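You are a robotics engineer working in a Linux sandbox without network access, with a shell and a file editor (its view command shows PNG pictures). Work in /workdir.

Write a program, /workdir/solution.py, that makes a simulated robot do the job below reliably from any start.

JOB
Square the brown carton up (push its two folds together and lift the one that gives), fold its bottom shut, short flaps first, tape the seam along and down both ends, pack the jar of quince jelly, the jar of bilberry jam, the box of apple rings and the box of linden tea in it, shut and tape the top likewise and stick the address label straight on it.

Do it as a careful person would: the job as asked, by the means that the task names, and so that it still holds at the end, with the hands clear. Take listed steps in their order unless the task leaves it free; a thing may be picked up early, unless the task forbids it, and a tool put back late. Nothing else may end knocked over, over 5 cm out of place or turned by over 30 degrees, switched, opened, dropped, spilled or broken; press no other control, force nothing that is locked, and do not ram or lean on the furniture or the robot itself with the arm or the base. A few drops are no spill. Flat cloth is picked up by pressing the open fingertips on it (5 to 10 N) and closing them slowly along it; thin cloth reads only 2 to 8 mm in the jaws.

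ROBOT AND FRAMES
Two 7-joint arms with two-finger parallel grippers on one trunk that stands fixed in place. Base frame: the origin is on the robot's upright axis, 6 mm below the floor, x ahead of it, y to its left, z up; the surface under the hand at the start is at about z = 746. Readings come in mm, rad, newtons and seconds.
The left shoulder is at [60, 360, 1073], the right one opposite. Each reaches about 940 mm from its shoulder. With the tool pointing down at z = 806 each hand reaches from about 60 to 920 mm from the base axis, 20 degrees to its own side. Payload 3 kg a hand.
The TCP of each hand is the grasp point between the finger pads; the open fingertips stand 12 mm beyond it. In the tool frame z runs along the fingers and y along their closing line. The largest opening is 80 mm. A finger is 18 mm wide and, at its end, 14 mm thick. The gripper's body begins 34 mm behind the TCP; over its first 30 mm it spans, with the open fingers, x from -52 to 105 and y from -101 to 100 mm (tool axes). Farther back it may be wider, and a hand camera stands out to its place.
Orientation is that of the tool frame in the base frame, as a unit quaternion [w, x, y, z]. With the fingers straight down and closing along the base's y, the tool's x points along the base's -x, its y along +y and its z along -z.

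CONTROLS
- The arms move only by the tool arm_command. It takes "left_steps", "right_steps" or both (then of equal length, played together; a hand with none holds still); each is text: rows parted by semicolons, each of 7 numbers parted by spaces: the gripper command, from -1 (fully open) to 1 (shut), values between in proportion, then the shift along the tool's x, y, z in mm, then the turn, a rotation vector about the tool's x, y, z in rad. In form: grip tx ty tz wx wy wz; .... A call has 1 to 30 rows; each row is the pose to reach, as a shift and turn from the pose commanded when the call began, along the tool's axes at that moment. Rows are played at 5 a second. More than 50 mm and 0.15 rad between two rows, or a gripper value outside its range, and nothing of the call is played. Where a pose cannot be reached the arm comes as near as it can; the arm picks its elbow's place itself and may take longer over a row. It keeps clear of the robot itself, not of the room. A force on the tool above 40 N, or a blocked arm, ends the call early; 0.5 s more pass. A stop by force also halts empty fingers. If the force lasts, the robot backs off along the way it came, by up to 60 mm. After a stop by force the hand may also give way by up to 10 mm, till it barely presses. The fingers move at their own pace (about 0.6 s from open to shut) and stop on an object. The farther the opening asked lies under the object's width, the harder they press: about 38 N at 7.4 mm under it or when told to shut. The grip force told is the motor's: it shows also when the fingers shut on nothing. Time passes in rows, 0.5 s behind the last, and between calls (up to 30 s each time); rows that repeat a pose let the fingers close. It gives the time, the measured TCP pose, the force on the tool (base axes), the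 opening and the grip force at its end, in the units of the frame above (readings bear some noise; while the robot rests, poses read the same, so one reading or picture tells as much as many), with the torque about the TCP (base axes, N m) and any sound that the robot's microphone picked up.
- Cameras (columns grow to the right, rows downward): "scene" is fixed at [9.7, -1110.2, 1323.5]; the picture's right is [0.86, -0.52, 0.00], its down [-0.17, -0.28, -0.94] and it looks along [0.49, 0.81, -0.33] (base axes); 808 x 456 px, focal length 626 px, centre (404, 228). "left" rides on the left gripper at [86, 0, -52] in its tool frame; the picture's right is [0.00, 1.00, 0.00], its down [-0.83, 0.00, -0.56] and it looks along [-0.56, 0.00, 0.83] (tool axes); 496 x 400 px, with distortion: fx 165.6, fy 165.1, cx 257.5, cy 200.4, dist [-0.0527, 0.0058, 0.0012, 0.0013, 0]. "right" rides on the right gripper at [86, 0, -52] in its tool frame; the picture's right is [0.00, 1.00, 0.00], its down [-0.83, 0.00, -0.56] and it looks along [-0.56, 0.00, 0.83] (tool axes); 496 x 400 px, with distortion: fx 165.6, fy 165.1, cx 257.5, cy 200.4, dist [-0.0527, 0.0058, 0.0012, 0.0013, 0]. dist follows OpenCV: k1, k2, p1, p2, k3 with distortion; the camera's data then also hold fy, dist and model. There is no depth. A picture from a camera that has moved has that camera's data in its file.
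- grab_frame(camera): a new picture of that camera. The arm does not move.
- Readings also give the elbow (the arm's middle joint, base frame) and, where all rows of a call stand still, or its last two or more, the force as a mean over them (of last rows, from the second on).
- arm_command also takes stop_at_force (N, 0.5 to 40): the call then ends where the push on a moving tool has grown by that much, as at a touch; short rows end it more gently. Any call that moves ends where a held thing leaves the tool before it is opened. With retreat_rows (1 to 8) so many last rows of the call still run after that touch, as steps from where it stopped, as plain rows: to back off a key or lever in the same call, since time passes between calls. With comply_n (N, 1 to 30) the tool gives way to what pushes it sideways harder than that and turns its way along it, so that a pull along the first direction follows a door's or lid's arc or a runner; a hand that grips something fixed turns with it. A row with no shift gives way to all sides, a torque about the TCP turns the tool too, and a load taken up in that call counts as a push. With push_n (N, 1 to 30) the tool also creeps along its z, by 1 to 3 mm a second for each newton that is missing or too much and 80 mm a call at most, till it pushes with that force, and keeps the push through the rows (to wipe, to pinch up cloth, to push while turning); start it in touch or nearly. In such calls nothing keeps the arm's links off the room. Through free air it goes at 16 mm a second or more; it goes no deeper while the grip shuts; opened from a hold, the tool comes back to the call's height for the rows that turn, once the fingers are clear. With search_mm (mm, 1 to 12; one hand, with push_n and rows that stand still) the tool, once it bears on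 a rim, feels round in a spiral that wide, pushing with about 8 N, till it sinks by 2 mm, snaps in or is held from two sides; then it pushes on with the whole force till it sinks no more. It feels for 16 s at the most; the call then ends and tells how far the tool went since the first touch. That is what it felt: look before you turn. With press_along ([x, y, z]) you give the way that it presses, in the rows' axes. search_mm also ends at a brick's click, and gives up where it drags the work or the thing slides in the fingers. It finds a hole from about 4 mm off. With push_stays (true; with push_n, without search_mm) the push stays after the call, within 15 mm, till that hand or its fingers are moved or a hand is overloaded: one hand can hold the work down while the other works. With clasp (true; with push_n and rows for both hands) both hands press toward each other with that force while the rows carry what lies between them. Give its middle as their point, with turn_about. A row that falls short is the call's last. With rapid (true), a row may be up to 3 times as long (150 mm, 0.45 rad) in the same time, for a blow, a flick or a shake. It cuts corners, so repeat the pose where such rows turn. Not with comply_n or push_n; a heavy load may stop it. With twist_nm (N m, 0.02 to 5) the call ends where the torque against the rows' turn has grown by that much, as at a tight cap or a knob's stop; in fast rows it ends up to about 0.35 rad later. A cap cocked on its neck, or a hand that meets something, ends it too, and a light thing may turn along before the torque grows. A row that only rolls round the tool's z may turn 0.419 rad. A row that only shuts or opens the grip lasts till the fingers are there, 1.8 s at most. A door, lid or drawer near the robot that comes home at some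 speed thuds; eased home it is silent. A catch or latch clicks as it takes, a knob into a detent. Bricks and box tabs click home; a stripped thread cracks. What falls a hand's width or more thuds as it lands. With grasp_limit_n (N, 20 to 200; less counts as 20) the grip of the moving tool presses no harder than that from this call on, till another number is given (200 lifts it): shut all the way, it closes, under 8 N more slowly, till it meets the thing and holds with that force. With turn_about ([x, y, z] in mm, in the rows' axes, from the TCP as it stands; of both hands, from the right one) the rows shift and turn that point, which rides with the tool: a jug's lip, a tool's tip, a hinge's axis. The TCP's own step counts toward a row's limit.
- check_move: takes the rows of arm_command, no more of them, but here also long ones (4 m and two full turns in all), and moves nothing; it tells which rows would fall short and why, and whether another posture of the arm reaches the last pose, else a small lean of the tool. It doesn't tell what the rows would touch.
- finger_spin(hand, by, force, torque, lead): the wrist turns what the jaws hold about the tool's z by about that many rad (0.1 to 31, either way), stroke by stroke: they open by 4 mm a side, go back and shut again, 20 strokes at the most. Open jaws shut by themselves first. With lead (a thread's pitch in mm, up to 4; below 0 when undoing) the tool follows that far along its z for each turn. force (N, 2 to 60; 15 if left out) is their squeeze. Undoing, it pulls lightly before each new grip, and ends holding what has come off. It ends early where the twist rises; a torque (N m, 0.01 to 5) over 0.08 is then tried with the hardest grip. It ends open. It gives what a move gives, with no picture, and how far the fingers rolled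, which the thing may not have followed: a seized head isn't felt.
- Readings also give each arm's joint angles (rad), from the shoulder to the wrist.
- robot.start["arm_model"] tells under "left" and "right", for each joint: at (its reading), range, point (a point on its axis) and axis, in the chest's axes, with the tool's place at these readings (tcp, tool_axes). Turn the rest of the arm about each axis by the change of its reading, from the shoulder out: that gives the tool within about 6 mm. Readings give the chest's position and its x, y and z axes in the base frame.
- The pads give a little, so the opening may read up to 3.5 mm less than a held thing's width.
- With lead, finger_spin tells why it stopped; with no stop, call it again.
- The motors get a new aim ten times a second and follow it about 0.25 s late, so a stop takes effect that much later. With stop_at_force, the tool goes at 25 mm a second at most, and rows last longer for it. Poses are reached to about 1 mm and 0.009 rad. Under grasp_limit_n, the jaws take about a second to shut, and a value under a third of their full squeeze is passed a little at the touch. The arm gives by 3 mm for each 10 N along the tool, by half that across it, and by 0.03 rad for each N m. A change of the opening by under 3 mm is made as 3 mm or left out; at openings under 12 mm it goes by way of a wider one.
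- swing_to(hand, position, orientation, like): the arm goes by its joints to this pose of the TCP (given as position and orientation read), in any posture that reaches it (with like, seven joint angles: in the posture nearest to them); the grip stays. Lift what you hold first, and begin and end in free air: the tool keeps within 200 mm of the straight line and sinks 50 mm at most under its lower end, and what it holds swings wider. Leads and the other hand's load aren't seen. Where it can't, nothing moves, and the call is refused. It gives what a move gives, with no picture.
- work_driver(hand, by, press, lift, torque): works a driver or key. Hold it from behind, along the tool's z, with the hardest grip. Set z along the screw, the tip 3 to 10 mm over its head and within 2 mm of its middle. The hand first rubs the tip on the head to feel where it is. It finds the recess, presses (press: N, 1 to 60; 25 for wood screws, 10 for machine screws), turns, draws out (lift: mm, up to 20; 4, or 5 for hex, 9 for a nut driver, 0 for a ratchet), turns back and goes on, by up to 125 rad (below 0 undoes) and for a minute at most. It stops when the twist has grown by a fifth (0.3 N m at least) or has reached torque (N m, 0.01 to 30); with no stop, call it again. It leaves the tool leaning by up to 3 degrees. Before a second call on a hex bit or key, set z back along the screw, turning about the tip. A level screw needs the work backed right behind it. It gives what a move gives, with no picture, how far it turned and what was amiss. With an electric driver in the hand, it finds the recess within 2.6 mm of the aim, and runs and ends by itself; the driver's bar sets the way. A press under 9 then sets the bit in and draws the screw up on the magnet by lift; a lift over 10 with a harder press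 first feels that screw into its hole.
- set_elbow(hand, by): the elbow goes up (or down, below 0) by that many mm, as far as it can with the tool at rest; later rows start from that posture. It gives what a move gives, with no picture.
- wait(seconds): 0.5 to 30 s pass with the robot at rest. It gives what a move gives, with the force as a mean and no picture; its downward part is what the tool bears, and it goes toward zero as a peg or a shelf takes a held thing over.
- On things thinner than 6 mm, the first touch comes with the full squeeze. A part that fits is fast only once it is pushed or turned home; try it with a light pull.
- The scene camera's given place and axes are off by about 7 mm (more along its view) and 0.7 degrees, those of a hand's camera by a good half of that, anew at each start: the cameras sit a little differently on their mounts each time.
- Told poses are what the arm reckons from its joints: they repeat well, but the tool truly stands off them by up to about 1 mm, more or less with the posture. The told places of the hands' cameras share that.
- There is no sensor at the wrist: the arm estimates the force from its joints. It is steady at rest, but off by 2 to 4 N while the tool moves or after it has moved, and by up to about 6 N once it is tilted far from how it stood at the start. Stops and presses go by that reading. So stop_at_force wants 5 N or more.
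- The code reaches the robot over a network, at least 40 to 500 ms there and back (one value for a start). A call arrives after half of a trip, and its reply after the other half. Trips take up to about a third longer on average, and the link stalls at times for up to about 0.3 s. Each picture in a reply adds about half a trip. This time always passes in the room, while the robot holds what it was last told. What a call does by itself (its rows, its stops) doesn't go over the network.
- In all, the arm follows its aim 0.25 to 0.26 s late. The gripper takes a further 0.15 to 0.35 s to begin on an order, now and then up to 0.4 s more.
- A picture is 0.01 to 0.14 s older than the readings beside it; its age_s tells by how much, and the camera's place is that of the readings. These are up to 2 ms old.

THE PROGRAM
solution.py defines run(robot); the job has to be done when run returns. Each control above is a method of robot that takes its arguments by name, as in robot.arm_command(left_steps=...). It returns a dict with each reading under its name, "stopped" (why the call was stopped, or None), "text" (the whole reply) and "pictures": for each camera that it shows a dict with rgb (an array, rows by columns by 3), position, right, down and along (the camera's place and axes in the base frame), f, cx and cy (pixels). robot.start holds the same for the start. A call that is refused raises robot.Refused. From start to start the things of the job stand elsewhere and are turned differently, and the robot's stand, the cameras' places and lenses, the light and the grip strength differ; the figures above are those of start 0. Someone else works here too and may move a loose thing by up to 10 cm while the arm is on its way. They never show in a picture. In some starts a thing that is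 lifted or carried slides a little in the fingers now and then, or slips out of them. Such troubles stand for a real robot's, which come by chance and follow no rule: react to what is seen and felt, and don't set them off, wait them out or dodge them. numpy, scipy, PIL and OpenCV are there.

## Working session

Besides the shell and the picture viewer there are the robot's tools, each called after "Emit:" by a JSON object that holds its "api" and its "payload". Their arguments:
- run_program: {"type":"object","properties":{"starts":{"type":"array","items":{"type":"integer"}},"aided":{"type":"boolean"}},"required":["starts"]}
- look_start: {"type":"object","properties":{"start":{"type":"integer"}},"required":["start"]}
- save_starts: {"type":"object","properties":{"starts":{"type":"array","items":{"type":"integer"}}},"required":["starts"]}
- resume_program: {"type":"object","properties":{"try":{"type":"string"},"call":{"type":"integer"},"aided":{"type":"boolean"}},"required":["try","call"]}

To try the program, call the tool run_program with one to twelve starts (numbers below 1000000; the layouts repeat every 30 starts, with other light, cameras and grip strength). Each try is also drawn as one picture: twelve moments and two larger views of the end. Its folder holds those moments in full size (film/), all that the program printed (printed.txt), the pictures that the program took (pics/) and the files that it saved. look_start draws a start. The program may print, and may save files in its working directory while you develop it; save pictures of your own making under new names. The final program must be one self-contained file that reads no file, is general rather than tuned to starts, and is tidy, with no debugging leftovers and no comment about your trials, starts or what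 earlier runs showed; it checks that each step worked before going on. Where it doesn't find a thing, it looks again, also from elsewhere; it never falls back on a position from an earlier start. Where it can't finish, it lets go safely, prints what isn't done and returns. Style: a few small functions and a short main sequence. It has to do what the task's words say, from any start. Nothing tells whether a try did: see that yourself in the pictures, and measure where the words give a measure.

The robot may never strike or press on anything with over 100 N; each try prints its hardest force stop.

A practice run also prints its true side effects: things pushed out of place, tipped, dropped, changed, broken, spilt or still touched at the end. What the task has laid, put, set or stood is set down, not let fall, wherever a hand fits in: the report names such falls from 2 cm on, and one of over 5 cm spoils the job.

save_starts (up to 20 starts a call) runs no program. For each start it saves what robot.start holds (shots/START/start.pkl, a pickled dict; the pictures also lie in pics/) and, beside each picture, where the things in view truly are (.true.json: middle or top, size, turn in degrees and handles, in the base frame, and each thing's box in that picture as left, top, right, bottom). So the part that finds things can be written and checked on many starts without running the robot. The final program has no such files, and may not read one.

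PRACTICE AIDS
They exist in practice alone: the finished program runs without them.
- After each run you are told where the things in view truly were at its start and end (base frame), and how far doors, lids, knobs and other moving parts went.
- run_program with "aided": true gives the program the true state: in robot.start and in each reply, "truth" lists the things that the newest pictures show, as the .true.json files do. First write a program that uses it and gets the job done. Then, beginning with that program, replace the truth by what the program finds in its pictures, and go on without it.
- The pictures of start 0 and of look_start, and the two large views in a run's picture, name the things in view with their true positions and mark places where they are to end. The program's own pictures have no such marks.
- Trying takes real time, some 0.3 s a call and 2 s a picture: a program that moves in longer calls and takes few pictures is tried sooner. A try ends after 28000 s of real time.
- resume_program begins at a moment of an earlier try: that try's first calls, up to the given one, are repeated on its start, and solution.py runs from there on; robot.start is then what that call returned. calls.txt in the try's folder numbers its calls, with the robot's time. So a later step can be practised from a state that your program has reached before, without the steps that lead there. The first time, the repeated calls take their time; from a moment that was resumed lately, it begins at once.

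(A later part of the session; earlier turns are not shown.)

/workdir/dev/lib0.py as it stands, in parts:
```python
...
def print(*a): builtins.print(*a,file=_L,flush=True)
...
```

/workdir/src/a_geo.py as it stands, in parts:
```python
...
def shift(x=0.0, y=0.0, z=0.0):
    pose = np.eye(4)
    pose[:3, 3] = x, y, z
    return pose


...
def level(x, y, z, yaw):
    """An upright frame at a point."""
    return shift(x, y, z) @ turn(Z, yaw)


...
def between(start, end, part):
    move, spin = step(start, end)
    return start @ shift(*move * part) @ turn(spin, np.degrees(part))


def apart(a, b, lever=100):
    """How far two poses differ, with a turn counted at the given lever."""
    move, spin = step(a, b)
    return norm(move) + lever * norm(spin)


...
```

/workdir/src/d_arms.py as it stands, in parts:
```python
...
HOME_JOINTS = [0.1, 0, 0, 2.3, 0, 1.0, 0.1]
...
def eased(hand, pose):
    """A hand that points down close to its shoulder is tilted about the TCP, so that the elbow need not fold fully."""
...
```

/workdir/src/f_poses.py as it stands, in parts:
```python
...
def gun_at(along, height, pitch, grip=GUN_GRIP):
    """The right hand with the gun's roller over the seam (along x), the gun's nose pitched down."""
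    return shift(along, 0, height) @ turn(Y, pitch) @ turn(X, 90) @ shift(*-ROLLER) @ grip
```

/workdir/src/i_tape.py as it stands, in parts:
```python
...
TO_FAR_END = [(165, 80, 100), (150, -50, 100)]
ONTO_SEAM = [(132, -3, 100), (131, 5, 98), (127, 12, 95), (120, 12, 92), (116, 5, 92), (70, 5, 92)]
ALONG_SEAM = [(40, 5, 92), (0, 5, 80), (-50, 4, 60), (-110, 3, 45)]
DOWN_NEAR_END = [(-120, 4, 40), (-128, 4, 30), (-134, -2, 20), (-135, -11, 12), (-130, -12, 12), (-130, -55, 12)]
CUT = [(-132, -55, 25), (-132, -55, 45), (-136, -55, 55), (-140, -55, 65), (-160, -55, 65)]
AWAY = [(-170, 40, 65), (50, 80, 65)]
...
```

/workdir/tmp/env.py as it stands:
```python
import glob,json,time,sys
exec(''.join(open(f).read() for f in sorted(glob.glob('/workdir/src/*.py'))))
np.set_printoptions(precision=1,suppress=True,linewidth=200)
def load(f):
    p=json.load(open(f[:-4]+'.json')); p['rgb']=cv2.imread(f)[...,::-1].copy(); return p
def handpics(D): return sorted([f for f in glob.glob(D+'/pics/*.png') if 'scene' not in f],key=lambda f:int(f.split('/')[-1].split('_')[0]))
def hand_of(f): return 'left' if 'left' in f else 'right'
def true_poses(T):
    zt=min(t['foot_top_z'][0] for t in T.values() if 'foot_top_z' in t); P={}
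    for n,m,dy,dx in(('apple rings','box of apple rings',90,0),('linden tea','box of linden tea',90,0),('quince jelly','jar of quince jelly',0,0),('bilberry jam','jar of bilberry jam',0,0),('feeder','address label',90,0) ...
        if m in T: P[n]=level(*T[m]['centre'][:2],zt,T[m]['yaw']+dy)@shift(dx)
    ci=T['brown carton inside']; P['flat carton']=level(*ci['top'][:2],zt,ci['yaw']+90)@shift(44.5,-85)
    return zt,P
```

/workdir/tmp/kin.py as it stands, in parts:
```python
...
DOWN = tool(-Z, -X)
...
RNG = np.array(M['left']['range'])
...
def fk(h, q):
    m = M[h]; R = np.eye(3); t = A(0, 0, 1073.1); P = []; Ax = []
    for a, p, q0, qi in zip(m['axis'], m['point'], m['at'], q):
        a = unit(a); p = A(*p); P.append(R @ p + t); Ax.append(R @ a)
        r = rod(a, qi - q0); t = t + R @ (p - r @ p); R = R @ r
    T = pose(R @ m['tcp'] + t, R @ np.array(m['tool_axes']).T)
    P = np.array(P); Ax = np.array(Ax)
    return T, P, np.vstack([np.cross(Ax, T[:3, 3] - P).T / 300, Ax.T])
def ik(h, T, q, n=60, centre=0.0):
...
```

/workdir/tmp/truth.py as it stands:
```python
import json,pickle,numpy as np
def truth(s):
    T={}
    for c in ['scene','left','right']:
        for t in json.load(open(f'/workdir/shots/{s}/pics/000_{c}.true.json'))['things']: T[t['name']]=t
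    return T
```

```bash
cd /workdir && cat src/h_carton.py src/i_tape.py src/j_pack.py src/k_label.py src/z_main.py; cat dev/wrap.py; cat b.sh x.sh lg.sh sm.sh ed.py
```

```text
# ------------------------------------------------------------------ erecting and shutting the carton


def slide_flat(bench):
    """Slide the flat carton to its spot under the fingertips of both hands."""
    arms, goal = bench.arms, bench.spots['squaring'] @ inv(FLAT_TO_TUBE)
    for _ in range(5):
        start = bench.locate('carton')
        if apart(start, goal, 200) < 16:
            return
        path = [pose @ inv(start) for pose in slide_path(bench, start, goal) if abs(yaw_of(inv(start) @ pose)) < 110]
        frame = level(*start[:3, 3], -yaw_of(path[-1]) / 2)
        press = both(lambda hand: tips((0, SIDE[hand] * 110, 11), aim(hand, 12, 90), 9), frame=frame)
        arms.opening = dict.fromkeys(SIDE, 0)
        bench.travel(moved(shift(z=150), press))
        if bench.in_place('carton', bench.look()):
            arms.move(moved(shift(z=12), press))
            arms.move(press, speed=20)
            press = arms.bear(SIDE, -Z, 3)
            arms.move(*(moved(change, press) for change in path), speed=90, spin=30)
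        arms.move(moved(shift(z=30), arms.aimed))
        arms.opening = dict.fromkeys(SIDE, 80)
    raise Failed('the flat carton does not slide to its place')


def square_up(bench):
    """Push the folds together, lift the right one till the walls are square, and tuck a flap in to keep them so."""
    arms = bench.arms
    slide_flat(bench)
    arms.opening = dict.fromkeys(SIDE, 50)
    tube = bench.approach('carton', lambda: both(fold_side, frame=above(bench.at['carton'], 130) @ FLAT_TO_TUBE))
    tube = tube @ FLAT_TO_TUBE
    arms.move(both(fold_side, frame=above(tube, 12)))
    arms.move(both(fold_side, frame=above(tube, -2)), speed=20)
    arms.bear(SIDE, -Z, 2.5)
    felt = {hand: above(tube, (arms.pose(hand) - tube @ fold_side(hand))[2, 3]) for hand in SIDE}

    def push(angle, depth):
        return {hand: felt[hand] @ fold_push(hand, angle, depth) for hand in SIDE}
    arms.move(push(2, -10), push(2, -3), push(2, 6), push(8, 6), speed=15)
    arms.move(*(push(angle, np.interp(angle, (15, 45, 92), (6, 3, 4))) for angle in range(12, 93, 4)), speed=45)
    arms.bear(['right'], -Z, 4.5, slack=3)
    arms.lead('left', tube @ shift(y=15, z=3) @ fold_push('left', 92), speed=30)
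    arms.opening['left'] = 0
    arms.lead('left', tube @ shift(y=30, z=130) @ fold_push('left', 92), tube @ tips((-50, 190, 220), aim('left', 70)),
              tube @ shift(y=25, z=30) @ flap_tuck(-10))
    arms.call('set_elbow', hand='left', by=300)
    tuck = [tube @ flap_tuck(angle) for angle in range(-10, 81, 15)]
    arms.lead('left', *tuck, speed=50)
    arms.lead('left', *tuck[::-1], tube @ shift(y=40) @ flap_tuck(-10), speed=50)
    arms.lead('right', tube @ shift(y=-40, z=40) @ fold_push('right', 92), speed=30)
    arms.opening = dict.fromkeys(SIDE, 80)
    bench.shapes['carton'], bench.at['carton'] = TUBE[1], tube


def roll_over(bench, start, end, spot):
    """Clasp the carton by its end walls, roll it from one (height, roll) to another, and set it down on a spot."""
    arms = bench.arms
    arms.opening = dict.fromkeys(SIDE, 80)
    bench.locate('carton')
    carton = look_over(bench)
    bench.travel(both(clasp, *start, 25, frame=carton), 300)
    arms.move(both(clasp, *start, frame=carton), speed=25)
    arms.move(*(both(clasp, 180, start[1] + t * (end[1] - start[1]), frame=between(carton, spot, t))
                for t in np.linspace(0, 1, 13)), both(clasp, end[0] + 12, end[1], frame=spot), speed=100)
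    arms.move(both(clasp, *end, frame=spot), both(clasp, *end, 25, frame=spot), speed=25)
    arms.move(both(clasp, 200, end[1], 40, frame=spot), both(clasp, 330, end[1], 80, frame=spot))
    bench.at['carton'] = bench.spots['folding']


def look_over(bench):
    """Bring the hands over the carton from both sides, and give its pose."""
    height = size_of(bench, 'carton')[2] + 150
    return bench.approach('carton', lambda: both(lambda hand: shift(0, SIDE[hand] * 200, height) @ aim(hand, 0, 45),
                                                 frame=shift(*bench.at['carton'][:3, 3])))


def stand_up(bench):
    roll_over(bench, (105, -45), (137, 45), bench.spots['folding'] @ shift(16))
    bench.shapes['carton'] = ON_FLAPS[1]


def turn_over(bench):
    slide_shut(bench, BOTTOM_RIM, bench.spots['folding'])
    roll_over(bench, (105, -180), (85, 0), bench.spots['folding'])
    bench.shapes['carton'] = OPEN


def crease(arms, rim, end):
    """Fold a short flap down by its edge, so that it stays half shut."""
    arms.lead('left', rim @ edge_press(end, 0, -50), rim @ edge_press(end, 0, -8))
    arms.lead('left', rim @ edge_press(end, 0, 3), speed=20)
    arms.lead('left', *(rim @ edge_press(end, a, 3 - min(a, 40) / 30) for a in range(10, 91, 10)),
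              rim @ edge_press(end, 90, 8), speed=40)
    arms.lead('left', *(rim @ edge_press(end, a, 0) for a in (90, 75, 60, 45, 35)), rim @ edge_press(end, 35, -50),
              speed=80)


def fold_shut(bench, height, ends):
    """Fold the short flaps, then the long ones, and slide the carton under both hands to the taping spot."""
    arms = bench.arms
    bench.locate('carton')
    for end in ends:
        rim = above(look_over(bench), height)
        arms.opening['left'] = 0
        bench.home(['right'], 450)
        crease(arms, rim, end)
        arms.opening['left'] = 80
        bench.locate('carton')
    rim = above(bench.at['carton'], height)
    bench.travel({'left': rim @ short_press('left', 30), 'right': rim @ shift(y=-50, z=25) @ short_press('right', 30)})
    arms.lead('right', above(rim @ short_press('right', 30), 25))
    arms.move(*(both(short_press, angle, frame=rim) for angle in (30, 45, 60, 75, 92)), speed=40)
    arms.lead('right', rim @ long_pinch('right', 0), speed=80)
    arms.grip(['right'], 0)
    arms.lead('right', *(rim @ long_pinch('right', angle) for angle in (10, 22, 34, 45)), spin=20)
    arms.lead('left', *(rim @ tips(point, aim('left', pitch=22), -9) for point in ((12, 0, 30), (20, 0, 120))), speed=80)
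    arms.lead('right', *(rim @ long_pinch('right', angle) for angle in (55, 64, 72)), spin=20)
    arms.opening['left'] = 50
    arms.lead('left', shift(y=100, z=30) @ arms.aimed['left'], above(rim @ long_pinch('left', 0, 120), 60),
              rim @ long_pinch('left', 0, 60), rim @ long_pinch('left', 0))
    arms.grip(['left'], 0)
    arms.lead('left', *(rim @ long_pinch('left', angle) for angle in range(8, 69, 12)), spin=20)
    arms.move(both(long_pinch, 55, frame=rim), both(long_pinch, 36, frame=rim), spin=30)
    arms.grip(SIDE, 30)
    arms.move(both(long_pinch, 36, 60, frame=rim))
    arms.opening = dict.fromkeys(SIDE, 80)


def slide_shut(bench, height, goal):
    """Press the long flaps down with both hands and slide the carton to a goal, unless it is there."""
    arms = bench.arms

    def over(part):
        carton = bench.at['carton']
        return both(long_press, 15, 30, frame=level(*carton[:2, 3], bench.top + height, part * yaw_of(carton)))
    for _ in range(4):
        if apart(bench.locate('carton'), goal, 200) < 25:
            return
        arms.opening = dict.fromkeys(SIDE, 0)
        bench.travel(over(.25), height + 160)
        arms.move(over(.5), over(.75), over(1))
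        if bench.in_place('carton', bench.look()):
            start, end = above(bench.at['carton'], height), above(goal, height)
            arms.move(*(both(long_press, angle, frame=start) for angle in (15, 30, 45, 55)), speed=50)
            arms.move(*(both(long_press, angle, frame=start) for angle in (70, 80, 92)), speed=25)
            press = arms.bear(SIDE, -Z, 4.5)
            arms.move(*(moved(between(start, end, t) @ inv(start), press) for t in np.linspace(.1, 1, 10)),
                      speed=100, spin=30)
            bench.at['carton'] = goal
            arms.move(*(both(long_press, angle, frame=end) for angle in (90, 70, 50, 30)), speed=80)
        arms.move(over(1), over(.75), over(.5), over(.25))
        arms.opening = dict.fromkeys(SIDE, 80)
    raise Failed('the carton does not slide to its place')


def fold_bottom(bench):
    fold_shut(bench, BOTTOM_RIM, [-1])
    bench.shapes['carton'] = BOTTOM_UP


def fold_top(bench):
    fold_shut(bench, TOP_RIM, [-1, 1])
    bench.shapes['carton'] = TOP_UP


# ------------------------------------------------------------------ taping

# The roller's way: along the seam, over the top face, and the gun's pitch.
TO_FAR_END = [(165, 80, 100), (150, -50, 100)]
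ONTO_SEAM = [(132, -3, 100), (131, 5, 98), (127, 12, 95), (120, 12, 92), (116, 5, 92), (70, 5, 92)]
ALONG_SEAM = [(40, 5, 92), (0, 5, 80), (-50, 4, 60), (-110, 3, 45)]
DOWN_NEAR_END = [(-120, 4, 40), (-128, 4, 30), (-134, -2, 20), (-135, -11, 12), (-130, -12, 12), (-130, -55, 12)]
CUT = [(-132, -55, 25), (-132, -55, 45), (-136, -55, 55), (-140, -55, 65), (-160, -55, 65)]
AWAY = [(-170, 40, 65), (50, 80, 65)]


def take_gun(bench):
    """Grip the handle so that the roll bears against the fingers."""
    bench.home()
    take(bench, 'tape gun', lambda: bench.at['tape gun'] @ shift(4) @ GUN_GRIP, 22, 200, run_up=16)
    bench.gun_rest = bench.arms.aimed['right']
    bench.arms.lead('right', above(bench.gun_rest, 320), speed=150)


def gun_grip(bench, top):
    """See from the left hand how the gun lies in the right one. Gives the hand's pose in the gun's frame."""
    bench.travel({'left': top @ shift(-30, 0, 280) @ aim('left', pitch=-40)})
    bench.arms.lead('right', top @ shift(y=-170) @ gun_at(130, 100, 85), top @ gun_at(*TO_FAR_END[0]))
    hand = bench.arms.pose('right')
    pose, quality = fit(GUN_ON_EDGE, bench.look(['left']), hand @ inv(GUN_GRIP) @ turn(X, 90))
    grip = turn(X, 90) @ inv(pose) @ hand
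    log('gun', quality, apply(GUN_GRIP @ inv(grip), [(0, 0, 29), ROLLER]).ravel(), bench.arms.robot.fresh.get('blue tape gun') and apply(GUN_GRIP @ inv(hand), bench.arms.robot.truth['blue tape gun']['centre']), bench.arms.reply['right_finger_force'])
    return GUN_GRIP


def put_gun_back(bench):
    arms, rest = bench.arms, bench.gun_rest
    arms.lead('right', above(rest, 320), above(rest, 40))
    arms.lead('right', rest, speed=30)
    arms.grip(['right'], 50)
    bench.gun_rest = None
    arms.lead('right', rest @ shift(z=-120), speed=120)
    arms.opening['right'] = 80


def lay_tape(bench, top):
    """The left hand holds the flaps down while the right one runs the gun up the far end, along and down the near."""
    arms = bench.arms
    grip = gun_grip(bench, top)

    def run_gun(way, **pace):
        arms.heard = ''
        arms.lead('right', *(top @ gun_at(*place, grip) for place in way), **pace)
        return arms.heard
    astride = top @ tips((-70, 0, 0), DOWN)
    arms.lead('left', above(astride, 80))
    arms.lead('left', above(astride, 25), speed=80)
    arms.lead('left', above(astride, -4), speed=25)
    arms.bear(['left'], -Z, 4.5)
    log('felt', (arms.pose('left') - astride)[2, 3])
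    top = above(top, (arms.pose('left') - astride)[2, 3])
    run_gun(TO_FAR_END)
    caught = next((along for along in range(133, 116, -2) if 'rip' in run_gun([(along, -50, 100)], speed=15)), None)
    if not caught:
        raise Failed('the tape does not catch')
    run_gun([(caught, -10, 100), *ONTO_SEAM], speed=20)
    beside = top @ tips((0, 62, -9), aim('left', 40, 90), 9)
    arms.lead('left', above(astride, 40), shift(0, 150, 60) @ astride, above(beside, 30))
    arms.lead('left', beside, speed=25)
    run_gun(ALONG_SEAM, speed=30)
    run_gun(DOWN_NEAR_END, speed=25, spin=20)
    run_gun(CUT, speed=30, spin=15)
    arms.lead('left', shift(0, 40, 40) @ beside, shift(0, 200, 120) @ beside, speed=120)
    run_gun(AWAY)


def look_at_ends(bench):
    """Views of the shut carton from beyond its ends: the left hand's of the near one, the right hand's of the far."""
    frame = above(bench.at['carton'], size_of(bench, 'carton')[2] + 90)
    ends = {hand: frame @ shift(0, side * 170) @ aim(hand, 0, 90) for hand, side in SIDE.items()}
    for hand in ('right', 'left'):
        bench.travel({hand: ends[hand]})
    views = bench.look()
    for hand in SIDE:
        bench.home([hand])
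    return views


def is_taped(bench, height):
    """Whether tape shows on both sides of the seam and well down both ends."""
    for view in look_at_ends(bench):
        end = SIDE[view.hand]
        for patch in (grid((-8, 8), end * np.arange(0, 115, 5), (0,)), grid((-8, 8), (end * 124,), range(-40, -10, 2))):
            log('CHECK tape', share([view], ('tape',), apply(above(bench.at['carton'], height + CARD), [patch])).mean())
            if share([view], ('tape',), apply(above(bench.at['carton'], height + CARD), [patch])).mean() < .8:
                return False
    return True


def tape(bench, height):
    """Tape the flaps at a height shut."""
    slide_shut(bench, height, bench.spots['taping'] @ turn(Z, 90))
    top = above(look_over(bench), height + CARD) @ turn(Z, -90)
    take_gun(bench)
    lay_tape(bench, top)
    put_gun_back(bench)
    bench.locate('carton')
    if not is_taped(bench, height):
        raise Failed('the tape does not cover the seam and both ends')


def tape_bottom(bench):
    tape(bench, BOTTOM_RIM)


def tape_top(bench):
    tape(bench, TOP_RIM)


# ------------------------------------------------------------------ packing


def stow(bench, name, place):
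    """Carry one of the goods into the open carton, where place(hand) gives the hand's pose but for its height."""
    arms = bench.arms

    def deliver(hand, held):
        def goal():
            pose = bench.at['carton'] @ place(hand)
            lowest = apply(pose @ held, bench.shapes[name][0].corners)[:, 2].min()
            return above(pose, bench.top + CARD - lowest)
        bench.travel({hand: above(goal(), 260)})
        if not bench.unmoved('carton'):
            bench.locate('carton')
            bench.travel({hand: above(goal(), 260)})
        arms.lead(hand, above(goal(), 190), above(goal(), 130), speed=90)
        arms.lead(hand, above(goal(), 4), stop_at_force=15)
        arms.lead(hand, goal(), speed=15)
        arms.grip([hand], arms.gap(hand) + 16)
        arms.lead(hand, above(goal(), 30), speed=50)
        bench.at[name] = goal() @ held
    carry(bench, name, deliver)


def pack_box(bench, name):
    """Set a box down with its edge on the far short flap, and push it on to that end of the carton."""
    arms = bench.arms
    stow(bench, name, lambda hand: shift(26, -24 * SIDE[hand]) @ aim(hand, 13))
    hand = bench.hand_for[name]

    def reach(along, height, lean):
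        return bench.at['carton'] @ shift(26, along * SIDE[hand], height) @ aim(hand, lean)
    clear = size_of(bench, name)[2] + 32
    arms.lead(hand, reach(17, clear, -6), speed=50, spin=20)
    arms.grip([hand], 0)
    arms.lead(hand, reach(17, 44, -6), reach(-13, 44, 0), speed=30)
    for gap in (15, 30, 45):
        arms.grip([hand], gap)
    arms.lead(hand, reach(0, 50, 0), reach(0, 220, 0), speed=90)


def pack_jar(bench, name, twist):
    """Stand a jar between the boxes."""
< truncated 81 characters >4))
    hand = bench.hand_for[name]
    bench.arms.lead(hand, above(bench.arms.aimed[hand], 140), speed=90)


def pack(bench):
    for name in BOXES[::-1]:
        bench.locate('carton')
        pack_box(bench, name)
    for name, twist in zip(JARS, (0, 180)):
        bench.locate('carton')
        pack_jar(bench, name, twist)
    bench.home()


# ------------------------------------------------------------------ labelling


def take_label(bench):
    """Pinch the end that hangs over the feeder, from the side, and peel the label off."""
    arms = bench.arms
    feeder = bench.approach('feeder', lambda: {'left': bench.at['feeder'] @ shift(-20, 0, 200) @ DOWN})
    label = above(feeder, 75.5)
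    arms.opening['left'] = 40
    arms.lead('left', label @ shift(-10, 60, 110) @ label_pinch(59), label @ shift(0, 45, 6) @ label_pinch(59))
    arms.lead('left', label @ shift(0, 10, 6) @ label_pinch(59), label @ label_pinch(59), speed=30)
    arms.grip(['left'], 0)
    arms.lead('left', above(label, 45) @ label_pinch(59), label @ shift(-10, 0, 90) @ label_pinch(59), speed=30)


def lay_label(bench, place):
    """Lay the label's free edge on the carton, hold it there while the left hand lets go, and dab it down."""
    arms = bench.arms

    def dab(x, y):
        touch = place @ tips((x, y, 0), aim('right', 20, 90), 9)
        arms.lead('right', above(arms.aimed['right'], 16), above(touch, 16), speed=80)
        arms.lead('right', above(touch, -3), speed=25)
        arms.bear(['right'], -Z, 3)
    arms.opening['right'] = 0
    pinch = place @ shift(0, -4, 18) @ label_pinch(68)
    bench.travel({'left': shift(y=50, z=40) @ pinch, 'right': place @ tips((40, -90, 40), aim('right', 20, 90))}, 230)
    arms.lead('left', above(pinch, 25), pinch, speed=30)
    dab(40, -20)
    dab(-35, -22)
    arms.grip(['left'], 8)
    arms.lead('left', shift(y=45, z=6) @ pinch, speed=20)
    arms.lead('left', shift(y=150, z=100) @ pinch)
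    for spot in ((0, 0), (42, -24), (42, 26), (-42, 26)):
        dab(*spot)


def smooth_label(bench, label):
    """The right hand holds the carton while the left one strokes the whole label down."""
    arms = bench.arms

    def stroke(x, y, height):
        return label @ tips((x, y, height), aim('left', 8, 90), 9)
    hold = above(bench.at['carton'], TOP_RIM + CARD) @ turn(Z, -90) @ tips((0, -65, 0), aim('right', 30, 90), 9)
    arms.opening = {'left': 0, 'right': 80}
    bench.travel({'left': stroke(-46, -30, 25), 'right': above(hold, 25)}, 230)
    arms.move({'left': stroke(-46, -30, -2), 'right': above(hold, -4)}, speed=25)
    arms.bear(['right'], -Z, 8)
    height = (arms.bear(['left'], -Z, 2.5)['left'] - stroke(-46, -30, 0))[2, 3]
    for lane, y in enumerate(range(-30, 31, 12)):
        arms.lead('left', *(stroke(x * (-1) ** lane, y, height) for x in (-46, 46)), speed=45)
    arms.move(moved(shift(z=30), arms.aimed), speed=80)
    arms.opening['left'] = 80


def find_label(bench):
    """The label's pose on the carton."""
    views = look_at_ends(bench)
    bench.in_place('carton', views)
    place = bench.at['carton'] @ LABEL_PLACE
    rough, _ = scan(LABEL, views, place[:3, 3], (160, 160), lambda points: norm(points - place[:3, 3], axis=2) < 50)
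    label, quality = fit(LABEL, views, level(*rough[:3, 3], wrap(yaw_of(rough), 180)))
    log('CHECK label', quality, fp(inv(place) @ label), fp(label), bench.arms.robot.fresh.get('address label'), carton_truth(bench.arms.robot.fresh))
    if quality < .5 or abs(yaw_of(inv(place) @ label)) > 8:
        raise Failed('the label does not lie straight on the carton')
    return label


def stick_label(bench):
    bench.locate('carton')
    place = look_over(bench) @ LABEL_PLACE
    take_label(bench)
    lay_label(bench, place)
    bench.arms.opening = dict.fromkeys(SIDE, 80)
    bench.home()
    smooth_label(bench, find_label(bench))
    bench.home()
    find_label(bench)


# ------------------------------------------------------------------ the job

STEPS = [survey, make_room, square_up, stand_up, fold_bottom, tape_bottom, turn_over, pack, fold_top, tape_top, stick_label]

# ---- development wrapper
import base64, builtins, json, pickle, sys, time, traceback, zlib
np.set_printoptions(precision=1, suppress=True, linewidth=250)
_L = open('log.txt', 'w')
def log(*a): builtins.print(*a, file=_L, flush=True)
NAMES = {'apple rings': ('box of apple rings', 90), 'linden tea': ('box of linden tea', 90), 'quince jelly': ('jar of quince jelly', 0), 'bilberry jam': ('jar of bilberry jam', 0), 'feeder': ('address label', 90), 'tape gun': ('blue tape gun', 0), 'leaflet': ('leaflet', 90)}
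PIV = {'left bottom': (0, 120, 46.5), 'right bottom': (0, -120, 46.5), 'left top': (0, 120, -46.5), 'right top': (0, -120, -46.5),
       'front bottom': (85, 0, 50.5), 'back bottom': (-85, 0, 50.5), 'front top': (85, 0, -50.5), 'back top': (-85, 0, -50.5)}
def f1(v, n=0): return '(' + ','.join('%.*f' % (n, x) for x in v) + ')'
def fp(T): return f1([*T[:2, 3], yaw_of(T)], 1)
def carton_truth(t):
    got = {n: t['brown carton ' + n + ' flap'] for n in PIV if 'brown carton ' + n + ' flap' in t}
    s = ' '.join('%s%s=%.0f' % (n[0], n.split()[1][0], g['now']) for n, g in got.items() if abs(g['now']) > 2)
    w = [t[n]['now'] if 'back' not in n else 180 - t[n]['now'] for n in t if n.endswith(' wall') and 'now' in t[n]]
    if w: s += ' w=%.0f' % w[0]
    if w and w[0] < 70:
        c = t.get('brown carton inside')
        if c and 'top' in c: s += ' flat' + fp(level(*c['top'], c['yaw'] + 90) @ shift(44.5, -85))
    else:
        for p, q in (('', ' back wall'), (' left wall', ' right wall')):
            p, q = t.get('brown carton' + p), t.get('brown carton' + q)
            if p and q: s += ' c' + f1(np.add(p['centre'], q['centre']) / 2, 1); break
        c = t.get('brown carton') or t.get('brown carton inside')
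        if c and 'yaw' in c: s += ' yaw%.0f' % wrap(c['yaw'] + 90, 180)
    return s
def where():
    fs = [f for f in traceback.extract_stack()[:-2] if f.name not in ('call', 'move', 'lead', 'run', '<module>', '<listcomp>', 'spy', 'look') and f.filename == where.__code__.co_filename]
    return '>'.join(dict.fromkeys(f.name for f in fs[-3:])) + ':%d' % ([f.lineno for f in fs if f.name not in ('travel', 'home', 'bear', 'grip', 'swing', 'approach', 'locate')] or [0])[-1]
class Spy:
    def __init__(s, robot, n):
        s.r, s.n, s.start, s.Refused, s.truth, s.fresh = robot, n, robot.start, robot.Refused, {}, {}
    def __getattr__(s, name):
        def spy(**k):
            s.n += 1
            r = getattr(s.r, name)(**k)
            if name == 'grab_frame':
                t = {t['name']: t for t in r.get('truth') or []}; s.truth.update(t); s.fresh.update(t)
                return r
            if 'left_position' not in r: return r
            s.fresh = {}; s.pending = (s.n, where(), [h for h in SIDE if h + '_steps' in k], r)
            return r
        return spy
def report(arms):
    n, w, hands, r = arms.robot.pending
    extra = [l for l in r['text'].split('\n') if l and not l.startswith(('left_', 'right_', 'chest', 'time_s', 'truth', 'stops so far', 'left joints allow', 'right joints allow', 'hardest press'))]
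    if 'home' in w and not extra or 'look_around' in w and not extra: return
    log('[%d] %.0fs %s' % (n, r['time_s'], w), *('%s%s e%s F%s g%.0f' % (h[0].upper(), f1(r[h + '_position']), f1((arms.pose(h) - arms.aimed[h])[:3, 3]), f1(r[h + '_force']), r[h + '_finger_gap']) for h in hands), *('E%s' % f1(r[h + '_elbow']) for h in ['left'] if abs(r[h + '_elbow'][1]) > 470), ('## ' + ' | '.join(extra)[:330]) if extra else '')
def patch():
    move, call, in_place, locate = Arms.move, Arms.call, Bench.in_place, Bench.locate
    def spy(self, *a, **k):
        move(self, *a, **k); report(self)
        if any(w in self.robot.pending[1] for w in WATCH) and 'home' not in self.robot.pending[1]:
            inside = any(w in self.robot.pending[1] for w in ('pack_', 'deliver'))
            self.robot.grab_frame(camera=self.robot.pending[2][0] if inside else 'scene'); log('      pic', self.robot.n, carton_truth(self.robot.fresh), *(['label' + f1([*t['centre'], t['yaw'], t['tilt'], *t['foot_top_z']]) for t in [self.robot.fresh.get('address label')] if t and 'label' in self.robot.pending[1]]), *(n[:3] + f1([*t['centre'], t['yaw'], t['tilt']]) for n in GOODS for t in [self.robot.fresh.get(NAMES[n][0])] if inside and t and abs(t['centre'][1]) < 150))
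    Arms.move = spy
    def spy(self, *a, **k):
        try: call(self, *a, **k)
        except Failed: report(self); log('   q', [self.reply[h + '_joint angles'] for h in SIDE]); raise
        if 'leant' in self.reply['text']: report(self)
    Arms.call = spy
    def seen(b, name):
        t = b.arms.robot.fresh
        if name == 'carton': return carton_truth(t)
        t = t.get(NAMES[name][0]) if name in NAMES else None
        return t and f1([*t['centre'], t['yaw'] + NAMES[name][1], t['tilt']])
    global fit
    fit0 = fit; Q = []
    def fit(*a, **k):
        r = fit0(*a, **k); Q.append(r[1]); return r
    def spy(self, name, *a, **k):
        Q.clear(); r = in_place(self, name, *a, **k); log('   [%d] in_place' % self.arms.robot.n, name, r, f1(Q[-6:], 2).replace('0.', '.'), fp(self.at[name]), 'true', seen(self, name)); return r
    Bench.in_place = spy
def freeze(v):
    if isinstance(v, Part): return ('PART', v.colours, v.corners.tolist())
    if isinstance(v, np.ndarray): return ('ARR', v.tolist())
    if isinstance(v, dict): return {k: freeze(x) for k, x in v.items()}
    if isinstance(v, list):
        for n, g in [*globals().items(), *(('SHAPES[%r]' % k, x) for k, x in SHAPES.items()), *(('FORMS[%d][%d]' % (i, j), x) for i, f in enumerate(FORMS) for j, x in enumerate(f))]:
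            if g is v: return ('NAME', n)
        return [freeze(x) for x in v]
    return v.item() if isinstance(v, np.generic) else v
def thaw(v):
    if isinstance(v, dict): return {k: thaw(x) for k, x in v.items()}
    if isinstance(v, list) and v:
        if v[0] == 'PART': return Part(tuple(v[1]), np.array(v[2]))
        if v[0] == 'ARR': return np.array(v[1])
        if v[0] == 'NAME': return eval(v[1])
        return [thaw(x) for x in v]
    return v
def run(robot):
    STATE = min(STATES, key=lambda s: abs(s.get('t', 0) - robot.start['time_s']) + norm(np.array(s.get('p', (0, 0, 0))) - robot.start['left_position'])) if STATES and robot.start['time_s'] > 0 else None
    patch(); spy = Spy(robot, STATE['calls'] if STATE else 0); bench = Bench(spy)
    steps = [s if callable(s) else s[0] for s in STEPS]; names = [s.__name__ for s in steps]
    if STATE:
        vars(bench).update(thaw(STATE['bench'])); vars(bench.arms).update(thaw(STATE['arms']))
    try:
        for act in steps[names.index(STATE['step']) if STATE else 0: names.index(LAST) + 1 if LAST else None] + [None]:
            name = act.__name__ if act else (names + ['end'])[names.index(LAST or names[-1]) + 1]
            json.dump(dict(step=name, calls=spy.n, t=bench.arms.reply['time_s'], p=list(bench.arms.reply['left_position']), bench=freeze({k: v for k, v in vars(bench).items() if k != 'arms'}), arms=freeze(dict(aimed=bench.arms.aimed, opening=bench.arms.opening))), open('state_%s.json' % name, 'w'))
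            log('=====', name, 'call', spy.n, 't', bench.arms.reply['time_s'])
            if act: attempt(bench, act) if 'attempt' in globals() else act(bench)
            if name == 'survey':
                json.dump(spy.truth, open('truth.json', 'w'))
                log('top %.1f' % bench.top, [t['foot_top_z'][0] for n, t in spy.truth.items() if 'quince' in n], *(n + fp(p) for n, p in bench.at.items()))
            if name == 'make_room' and act: log(*(n + fp(p) + ' room %.0f' % bench.room(apply(p, spaces()[n]), FIXED).min() for n, p in bench.spots.items()))
    except Failed as e:
        log('FAILED', name, str(e)[:200]); print('FAILED', name)
    except Exception:
        log('CRASH', traceback.format_exc()[-900:]); print('CRASH', name)
    for c in ('scene', 'left', 'right'): spy.grab_frame(camera=c)
    log('END', carton_truth(spy.fresh))
#!/bin/bash
# [WATCH=a,b] ./b.sh [LAST|-] [RUNPREFIXES(comma) STEP [AS]]
cd /workdir
{ cat src/*.py; echo "WATCH = [w for w in '$WATCH'.split(',') if w]"; L=${1:--}; [ "$L" = - ] && echo "LAST = None" || echo "LAST = '$L'"
cat dev/wrap.py
python3 - "$2" "$3" "$4" <<'PY'
import sys, glob, json
S = []
for p in filter(None, sys.argv[1].split(',')):
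    for f in sorted(glob.glob('runs/%s*/state_%s.json' % (p, sys.argv[2]))):
        s = json.load(open(f)); s['step'] = sys.argv[3] or s['step']; S.append(s); print('resume', f.split('/')[1], s['calls'], file=sys.stderr)
print("STATES = json.loads('''%s''')" % json.dumps(S))
PY
} > solution.py
python3 -m py_compile solution.py
#!/bin/bash
# ./x.sh dev/xN.py RUNPREFIX STEP [CALL]: run function trial(bench) from a saved state (CALL: resume elsewhere, arms as measured)
cd /workdir; ./b.sh - $2 $3 trial; { cat $1; echo "STEPS = [trial]"; [ -n "$4" ] && echo "STATES[0]['arms'] = {}; STATES[0]['calls'] = $4"; } >> solution.py; python3 -m py_compile solution.py
#!/bin/bash
# ./lg.sh RUNPREFIX FROMSTEP [grep -v pattern]
for D in /workdir/runs/$1*; do echo "#### $(basename $D)"; sed -n "/^===== $2/,\$p" $D/log.txt | sed -z 's/ *\n      pic/ | p/g' | grep -vE "${3:-NOTHING}" | sed -E 's/^(\[[0-9]+\]) [0-9]+s ([a-z_]+>)*/\1 /; s/-0([,)])/0\1/g; s/ e\(-?[01],-?[01],-?[01]\) F\(-?[0-5],-?[0-5],-?[0-5]\)//g; s/lb=(89|90) rb=(88|89|90) //; s/fb=(88|89|90) bb=(88|89|90) /B /; s/lt=(89|90) rt=(88|89|90) /S /; s/ft=(88|89|90) bt=(88|89|90) /T /;s/in_place/see/' | tr -s ' ' | cut -c1-${W:-250}; done
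#!/bin/bash
# ./sm.sh N : summary of the last N runs
for D in $(ls -d /workdir/runs/* | tail -$1); do echo "#### $(basename $D) $(grep '^=====' $D/log.txt | awk '{printf "%s@%s ", $2, $4}') t=$(grep '^=====' $D/log.txt | tail -1 | awk '{print $6}')"; grep -E '^(FAILED|CRASH|RETRY|CHECK)|False|## [^h]' $D/log.txt | grep -vE 'CHECK tape (0.9|1.0)|square_up:[0-9]+ +## left hand out|False.*flat' | sed -E 's/^(\[[0-9]+\]) [0-9]+s ([a-z_]+>)*/\1 /' | tr -s ' ' | cut -c1-${W:-230} | tail -${T:-6}; done
import glob,re
def sub(a,b,files=None):
    hits=[f for f in (files or glob.glob('/workdir/src/*.py')+['/workdir/dev/wrap.py']) if a in open(f).read()]
    assert len(hits)==1 and open(hits[0]).read().count(a)==1,('not unique',hits,a[:70])
    s=open(hits[0]).read(); open(hits[0],'w').write(s.replace(a,b))
def fn(name,new,indent=''):
    """replace (or delete) a whole def"""
    pat=re.compile(r'^%sdef %s\(.*?(?=^ {0,%d}\S|\Z)'%(indent,name,len(indent)),re.S|re.M)
    hits=[f for f in glob.glob('/workdir/src/*.py') if pat.search(open(f).read())]
    assert len(hits)==1,(name,hits)
    s=open(hits[0]).read(); m=pat.search(s); tail=m.group(0)[len(m.group(0).rstrip('\n')):]
    open(hits[0],'w').write(s[:m.start()]+(new.strip('\n')+tail if new.strip() else '')+s[m.end():])
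def meth(name,new): fn(name,new,'    ')
```

```bash
cd /workdir && cat tmp/kin.py tmp/k3.py; sed -n '/def pack_jar/,/^$/p' src/j_pack.py; W=200 ./lg.sh 061_start2 tape_bottom 'bear|slide_shut:[0-9]+ [^#]*$|travel[^#]*$|grip:[^#]*$|take:' | tail -22; for s in 3 4 13; do W=260 ./lg.sh 061_start$s tape_bottom | tail -5; done
```

```text
import numpy as np, pickle
from scipy.spatial.transform import Rotation as Rot
from scipy.optimize import minimize
np.set_printoptions(precision=2, suppress=True, linewidth=200)
A = lambda *v: np.array(v, float)
X, Y, Z = np.eye(3)
def unit(v): v = np.asarray(v, float); return v / np.linalg.norm(v)
def rot(axis, deg): return Rot.from_rotvec(unit(axis) * np.radians(deg)).as_matrix()
def tool(z, x):
    z = unit(z); x = unit(np.asarray(x, float) - z * (z @ np.asarray(x, float)))
    return np.column_stack([x, np.cross(z, x), z])
DOWN = tool(-Z, -X)
def pose(p, R):
    T = np.eye(4); T[:3, :3] = R; T[:3, 3] = p; return T
def at(R, p, tip=A(0, 0, 12)): return pose(p - R @ tip, R)
M = pickle.load(open('/workdir/shots/5/start.pkl', 'rb'))['arm_model']
RNG = np.array(M['left']['range'])
def rod(a, t):
    K = np.array([[0, -a[2], a[1]], [a[2], 0, -a[0]], [-a[1], a[0], 0]]); return np.eye(3) + np.sin(t) * K + (1 - np.cos(t)) * K @ K
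def fk(h, q):
    m = M[h]; R = np.eye(3); t = A(0, 0, 1073.1); P = []; Ax = []
    for a, p, q0, qi in zip(m['axis'], m['point'], m['at'], q):
        a = unit(a); p = A(*p); P.append(R @ p + t); Ax.append(R @ a)
        r = rod(a, qi - q0); t = t + R @ (p - r @ p); R = R @ r
    T = pose(R @ m['tcp'] + t, R @ np.array(m['tool_axes']).T)
    P = np.array(P); Ax = np.array(Ax)
    return T, P, np.vstack([np.cross(Ax, T[:3, 3] - P).T / 300, Ax.T])
def ik(h, T, q, n=60, centre=0.0):
    q = np.array(q, float)
    for i in range(n):
        F, P, J = fk(h, q)
        e = np.r_[(T[:3, 3] - F[:3, 3]) / 300, Rot.from_matrix(T[:3, :3] @ F[:3, :3].T).as_rotvec()]
        if np.linalg.norm(e) < 1e-4 and not centre: break
        Jp = J.T @ np.linalg.inv(J @ J.T + 1e-3 * np.eye(6))
        push = np.exp(-(q - RNG[:, 0]) / .2) - np.exp(-(RNG[:, 1] - q) / .2)
        d = Jp @ e + (np.eye(7) - np.linalg.pinv(J) @ J) @ push * (centre if i < n - 8 else 0)
        q = np.clip(q + d / max(1, np.abs(d).max() / .3), *RNG.T)
    return q, np.linalg.norm(e)
def margin(q): return np.minimum(q - RNG[:, 0], RNG[:, 1] - q)
HOME = A(0.3, 0, 0, 2.2, 0, 0.95, 0.3)
def track(h, Ts, q=HOME, centre=0.05):
    out = []
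    for T in Ts:
        F = fk(h, q)[0]; w = Rot.from_matrix(F[:3, :3].T @ T[:3, :3]).as_rotvec()
        for t in np.linspace(0, 1, 7)[1:]:
            q, e = ik(h, pose(F[:3, 3] + t * (T[:3, 3] - F[:3, 3]), F[:3, :3] @ Rot.from_rotvec(w * t).as_matrix()), q, 14, centre)
        out.append((q, e))
    return out
def show(name, h, Ts, q=HOME):
    for q, e in track(h, Ts if isinstance(Ts, list) else [Ts], q):
        P = fk(h, q)[1]
        print(name, h[0], 'e%.3f' % e, 'm%.2f@%d' % (margin(q).min(), margin(q).argmin() + 1), q, 'elb', P[3].round(), 'wr', P[5].round())
    return q
import kin
from truth import truth
from env import *
def test(way,hand='left'):
    q=np.array(HOME_JOINTS,float); worst=9;err=0
    for a,b in zip(way,way[1:]):
        for t in np.linspace(0,1,5):
            T=eased(hand,between(a,b,t)); r=kin.ik(hand,T,q,20,.03); q=r[0] if isinstance(r,tuple) else r
            err=max(err,apart(kin.fk(hand,q)[0],T)); m=np.minimum(q-kin.RNG[:,0],kin.RNG[:,1]-q)
            if m.min()<worst: worst=m.min(); j=m.argmin()
    return '%3.0f %.2f j%d E%.0f|'%(err,worst,j+1,kin.fk(hand,q)[1][3][1])
if __name__=='__main__':
  for s in (0,2,4,5,8,13,17,22,23,24,27,28,29):
    zt,P=true_poses(truth(s)); F=P['feeder']; out=[]
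    for d in (-30,-45,-60,-90):
        G=tips((-42,15,75.5),turn(Z,d+90)@aim('left',55))
        way=[shift(470,290,zt+330)@DOWN,F@shift(-20,0,220)@DOWN,F@shift(-60,0,120)@G,F@shift(-50)@G,F@G]
        cloud=hand_cloud(way[2:],40,15)
        out.append('%4.0f '%TOP_UP[0].distance(apply(inv(level(500,0,zt,0)),cloud)).min()+test(way))
    print(s,F[:2,3],'%.0f'%yaw_of(F),*out)
def pack_jar(bench, name, twist):
    """Stand a jar between the boxes."""
    stow(bench, name, lambda hand: turn(Z, twist) @ shift(31) @ aim(hand, pitch=-4))
    hand = bench.hand_for[name]
    bench.arms.lead(hand, above(bench.arms.aimed[hand], 140), speed=90)

 [156] see carton True (.61) (491.5,48.4,91.8) true fb=52 bb=52 w=88 c(491.0,49.0,886.0) yaw-88
 [159] see carton True (.46) (492.4,49.3,91.8) true fb=52 bb=52 w=88 c(491.0,49.0,886.0) yaw-88
 [164] see tape gun True (.53) (617.8,-494.9,-3.0) true (618,-495,779,-3,0)
[169] take_gun:1052 R(590,-511,1094) g22 
gun 0.48125 [ -1. -0. 28.3 141.5 -51.5 27.6] [-0.4 0.6 29.4] 42.1
[173] lay_tape:1086 L(422,47,1032) g80 
[174] lay_tape:1087 L(423,47,978) g80 
[175] lay_tape:1088 L(423,46,952) e(1,-1,4) F(0,-1,13) g79 
felt 0.02591212591266867
[176] run_gun:1083 R(706,60,1054) e(0,0,0) F(6,0,-1) g22 
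[177] <genexpr>>run_gun:1083 R(689,59,1054) e(0,0,0) F(7,0,-1) g22 
[178] <genexpr>>run_gun:1083 R(688,59,1055) e(1,0,0) F(8,0,0) g22 
[179] <genexpr>>run_gun:1083 R(686,59,1054) e(1,0,0) F(10,0,-1) g22 
[180] <genexpr>>run_gun:1083 R(684,59,1055) e(1,-1,0) F(12,1,-1) g22 ## heard: rip
[182] run_gun:1083 R(602,57,1120) e(0,0,3) F(8,1,7) g22 ## heard: rip, rip, rip
[183] lay_tape:1098 L(491,112,976) g80 
[184] lay_tape:1099 L(491,112,954) e(0,-1,7) F(-5,-1,20) g80 
[186] run_gun:1083 R(285,47,1092) e(0,0,2) F(9,0,6) g22 ## heard: rip, rip, rip, rip
[187] run_gun:1083 R(208,43,1030) e(0,0,0) F(7,1,1) g22 ## right hand out of reach, approached as far as the arm can: row 22 (row 22: joint 5 at its end (1 is at the shoulder); short by 5.0 mm and 0.0
 q [[0.651, -0.01, -0.246, 2.487, 1.157, 0.691, -2.073], [1.482, -0.476, -0.38, 2.941, 2.861, 0.813, -1.227]]
FAILED tape_bottom a pose was out of reach
END B w=88 c(491.0,49.0,886.0) yaw-88
[204] run_gun:1083 R(520,74,1189) e(0,0,0) F(1,4,-8) g22 
[205] put_gun_back:1068 R(511,42,1183) e(0,0,0) F(1,2,-8) g22 ## right hand out of reach, approached as far as the arm can: row 1 (row 1: joint 5, 6 at its end (1 is at the shoulder); short by 7.0 mm and 0.035 rad)
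 q [[0.279, -0.241, -0.443, 2.396, 0.658, 1.154, -2.018], [2.546, -1.082, -1.428, 1.648, 2.838, -0.572, -1.321]]
FAILED tape_bottom a pose was out of reach
END B bt=2 w=88 c(511.5,74.5,884.0) yaw-87
[186] run_gun:1083 R(286,96,1075) e(0,0,2) F(0,-2,1) g22 ## heard: rip, rip, rip, rip, rip
[187] run_gun:1083 R(222,92,1029) g22 ## right hand out of reach, approached as far as the arm can: row 18 (row 18: joint 5 at its end (1 is at the shoulder); short by 7.0 mm and 0.035 rad)
 q [[0.768, -0.007, -0.476, 2.524, 1.138, 0.735, -2.171], [1.079, -0.284, 0.099, 2.791, 2.866, 0.841, -0.946]]
FAILED tape_bottom a pose was out of reach
END B w=88 c(493.5,98.0,869.0) yaw-88
[187] run_gun:1083 R(524,64,1186) e(0,0,0) F(2,0,-6) g22 
[188] put_gun_back:1068 R(524,34,1181) e(0,0,0) F(1,0,-6) g22 ## right hand out of reach, approached as far as the arm can: row 1 (row 1: joint 5, 6 at its end (1 is at the shoulder); short by 12.0 mm and 0.035 rad)
 q [[0.234, -0.218, -0.375, 2.389, 0.684, 1.147, -2.032], [2.539, -1.114, -1.433, 1.63, 2.848, -0.572, -1.354]]
FAILED tape_bottom a pose was out of reach
END B w=88 c(520.0,62.5,879.0) yaw-88
```

```bash
cd /workdir && cat tmp/env.py; cat > tmp/k4.py <<'E'
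import kin
from env import *
np.set_printoptions(precision=2,suppress=True,linewidth=200)
def trackq(way,hand,centre=.0,q=None):
    q=np.array(HOME_JOINTS,float) if q is None else q; out=[]
    for a,b in zip(way,way[1:]):
        for t in np.linspace(0,1,7)[1:]:
            T=eased(hand,between(a,b,t)); q=kin.ik(hand,T,q,14,centre)[0]
        out.append((q.copy(),apart(kin.fk(hand,q)[0],T)))
    return out
if __name__=='__main__':
  print(kin.RNG.T)
  for x,y,z,yaw in ((492,49,750+191,2),(492,49,750+191,14),(492,49,740+109,2),(492,49,740+109,14),(450,70,740+191,14),(450,70,740+109,14),(450,70,740+191,20)):
    top=level(x,y,z,yaw)
    way=[shift(470,-290,1070)@DOWN,top@shift(y=-170)@gun_at(130,100,85)]+[top@gun_at(*p) for p in TO_FAR_END+ONTO_SEAM[-1:]+ALONG_SEAM+DOWN_NEAR_END+CUT+AWAY]
    o=trackq(way,'right',.01)
    Q=np.array([q for q,e in o])
    print(x,y,z,yaw,'err',max(e for q,e in o).round(),'max q4',Q[:,3].max().round(2),'q5',Q[-13:,4],'q1',Q[:,0].max().round(2))
E
cd tmp && python3 k4.py
```

```text
import glob,json,time,sys
exec(''.join(open(f).read() for f in sorted(glob.glob('/workdir/src/*.py'))))
np.set_printoptions(precision=1,suppress=True,linewidth=200)
def load(f):
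    p=json.load(open(f[:-4]+'.json')); p['rgb']=cv2.imread(f)[...,::-1].copy(); return p
def handpics(D): return sorted([f for f in glob.glob(D+'/pics/*.png') if 'scene' not in f],key=lambda f:int(f.split('/')[-1].split('_')[0]))
def hand_of(f): return 'left' if 'left' in f else 'right'
def true_poses(T):
    zt=min(t['foot_top_z'][0] for t in T.values() if 'foot_top_z' in t); P={}
    for n,m,dy,dx in(('apple rings','box of apple rings',90,0),('linden tea','box of linden tea',90,0),('quince jelly','jar of quince jelly',0,0),('bilberry jam','jar of bilberry jam',0,0),('feeder','address label',90,0),('tape gun','blue tape gun',0,0),('leaflet','leaflet',90,-96)):
        if m in T: P[n]=level(*T[m]['centre'][:2],zt,T[m]['yaw']+dy)@shift(dx)
    ci=T['brown carton inside']; P['flat carton']=level(*ci['top'][:2],zt,ci['yaw']+90)@shift(44.5,-85)
    return zt,P
[[-2.86 -1.73 -2.86  0.1  -2.86 -0.58 -3.65]
 [ 2.86  1.73  2.86  3.04  2.86  3.12  2.08]]
492 49 941 2 err 28.0 max q4 3.01 q5 [2.49 2.7  2.86 2.86 2.86 2.86 2.82 2.56 2.4  2.22 2.28 2.15 1.55] q1 1.7
492 49 941 14 err 75.0 max q4 3.04 q5 [2.05 2.21 2.34 2.39 2.34 2.34 2.25 2.02 1.88 1.75 1.77 1.57 1.5 ] q1 1.32
492 49 849 2 err 17.0 max q4 2.97 q5 [2.63 2.8  2.86 2.86 2.86 2.76 2.8  2.63 2.49 2.35 2.4  2.3  1.83] q1 0.62
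492 49 849 14 err 21.0 max q4 3.04 q5 [2.16 2.29 2.37 2.36 2.35 2.28 2.3  2.16 2.05 1.94 1.98 1.89 1.61] q1 0.46
450 70 931 14 err 82.0 max q4 3.04 q5 [2.24 2.43 2.6  2.66 2.6  2.59 2.49 2.23 2.08 1.93 1.97 1.76 1.53] q1 1.41
450 70 849 14 err 38.0 max q4 3.04 q5 [2.35 2.51 2.61 2.6  2.58 2.48 2.51 2.34 2.22 2.09 2.13 2.03 1.69] q1 0.62
450 70 931 20 err 102.0 max q4 3.04 q5 [2.01 2.14 2.23 2.23 2.17 2.13 2.12 1.94 1.71 1.41 1.47 1.25 1.08] q1 2.13
```

```bash
cd /workdir && cat > tmp/k5.py <<'E'
from k4 import *
import multiprocessing as mp
def one(a):
    x,y,yaw=a; r=[]
    for z in (750+191,730+109):
        top=level(x,y,z,yaw)
        way=[shift(470,-290,1070)@DOWN,top@shift(y=-170)@gun_at(130,100,85)]+[top@gun_at(*p) for p in TO_FAR_END+ALONG_SEAM[::3]+DOWN_NEAR_END[3::2]+CUT[1::3]+AWAY[:1]]
        o=trackq(way,'right',.01); Q=np.array([q for q,e in o]); E=np.array([e for q,e in o])
        r.append([Q[:-1,3].max(),Q[:,4].max(),E[:-1].max(),E[-1]])
    return np.max(r,0)
xs=(450,480,510,540); ys=(40,70,100,130)
with mp.Pool(2) as p:
  for yaw in (6,10,14):
    R=p.map(one,[(x,y,yaw) for x in xs for y in ys])
    print('yaw',yaw,ys)
    for i,x in enumerate(xs): print(x,' | '.join('%.2f %.2f %2.0f %3.0f'%tuple(r) for r in R[4*i:4*i+4]))
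E
cd tmp && time OMP_NUM_THREADS=1 python3 k5.py
```

```text
yaw 6 (40, 70, 100, 130)
450 3.04 2.86 82   0 | 3.04 2.86 44   0 | 2.96 2.86 49   0 | 2.87 2.86 52   0
480 3.04 2.86 54   0 | 3.02 2.86 19   0 | 2.93 2.86 24   0 | 2.84 2.86 28   0
510 3.04 2.77 27   0 | 2.99 2.82  0   0 | 2.90 2.85  0   0 | 2.81 2.86  3   0
540 3.03 2.64  0   0 | 2.94 2.69  0   0 | 2.79 2.67 760 664 | 2.71 2.86 645   0
yaw 10 (40, 70, 100, 130)
450 3.04 2.86 131   0 | 3.04 2.86 52   0 | 3.02 2.86 19   0 | 2.92 2.86 22   0
480 3.04 2.72 100   0 | 3.04 2.78 30   0 | 2.99 2.82  0   0 | 2.90 2.84  0   0
510 3.04 2.57 59   0 | 3.04 2.64  0   0 | 2.95 2.69  0   0 | 2.80 2.65 753 658
540 3.04 2.44 15   0 | 2.89 2.44 1719 858 | 3.00 2.44 98   0 | 2.78 2.86 1812   0
yaw 14 (40, 70, 100, 130)
450 3.04 2.60 194   0 | 3.04 2.74 98   0 | 3.04 2.79 26   0 | 2.98 2.81  0   0
480 3.04 2.47 134   0 | 3.04 2.58 62   0 | 3.04 2.64  0   0 | 2.95 2.68  0   0
510 3.04 2.35 78   0 | 3.04 2.45 22   0 | 2.89 2.62 1671 847 | 3.00 2.37 93   0
540 3.04 2.41 50   0 | 3.04 1.27 35   0 | 3.01 2.86 1747 876 | 2.94 1.26 61   0
real	0m11.716s
user	0m22.667s
sys	0m0.084s
```

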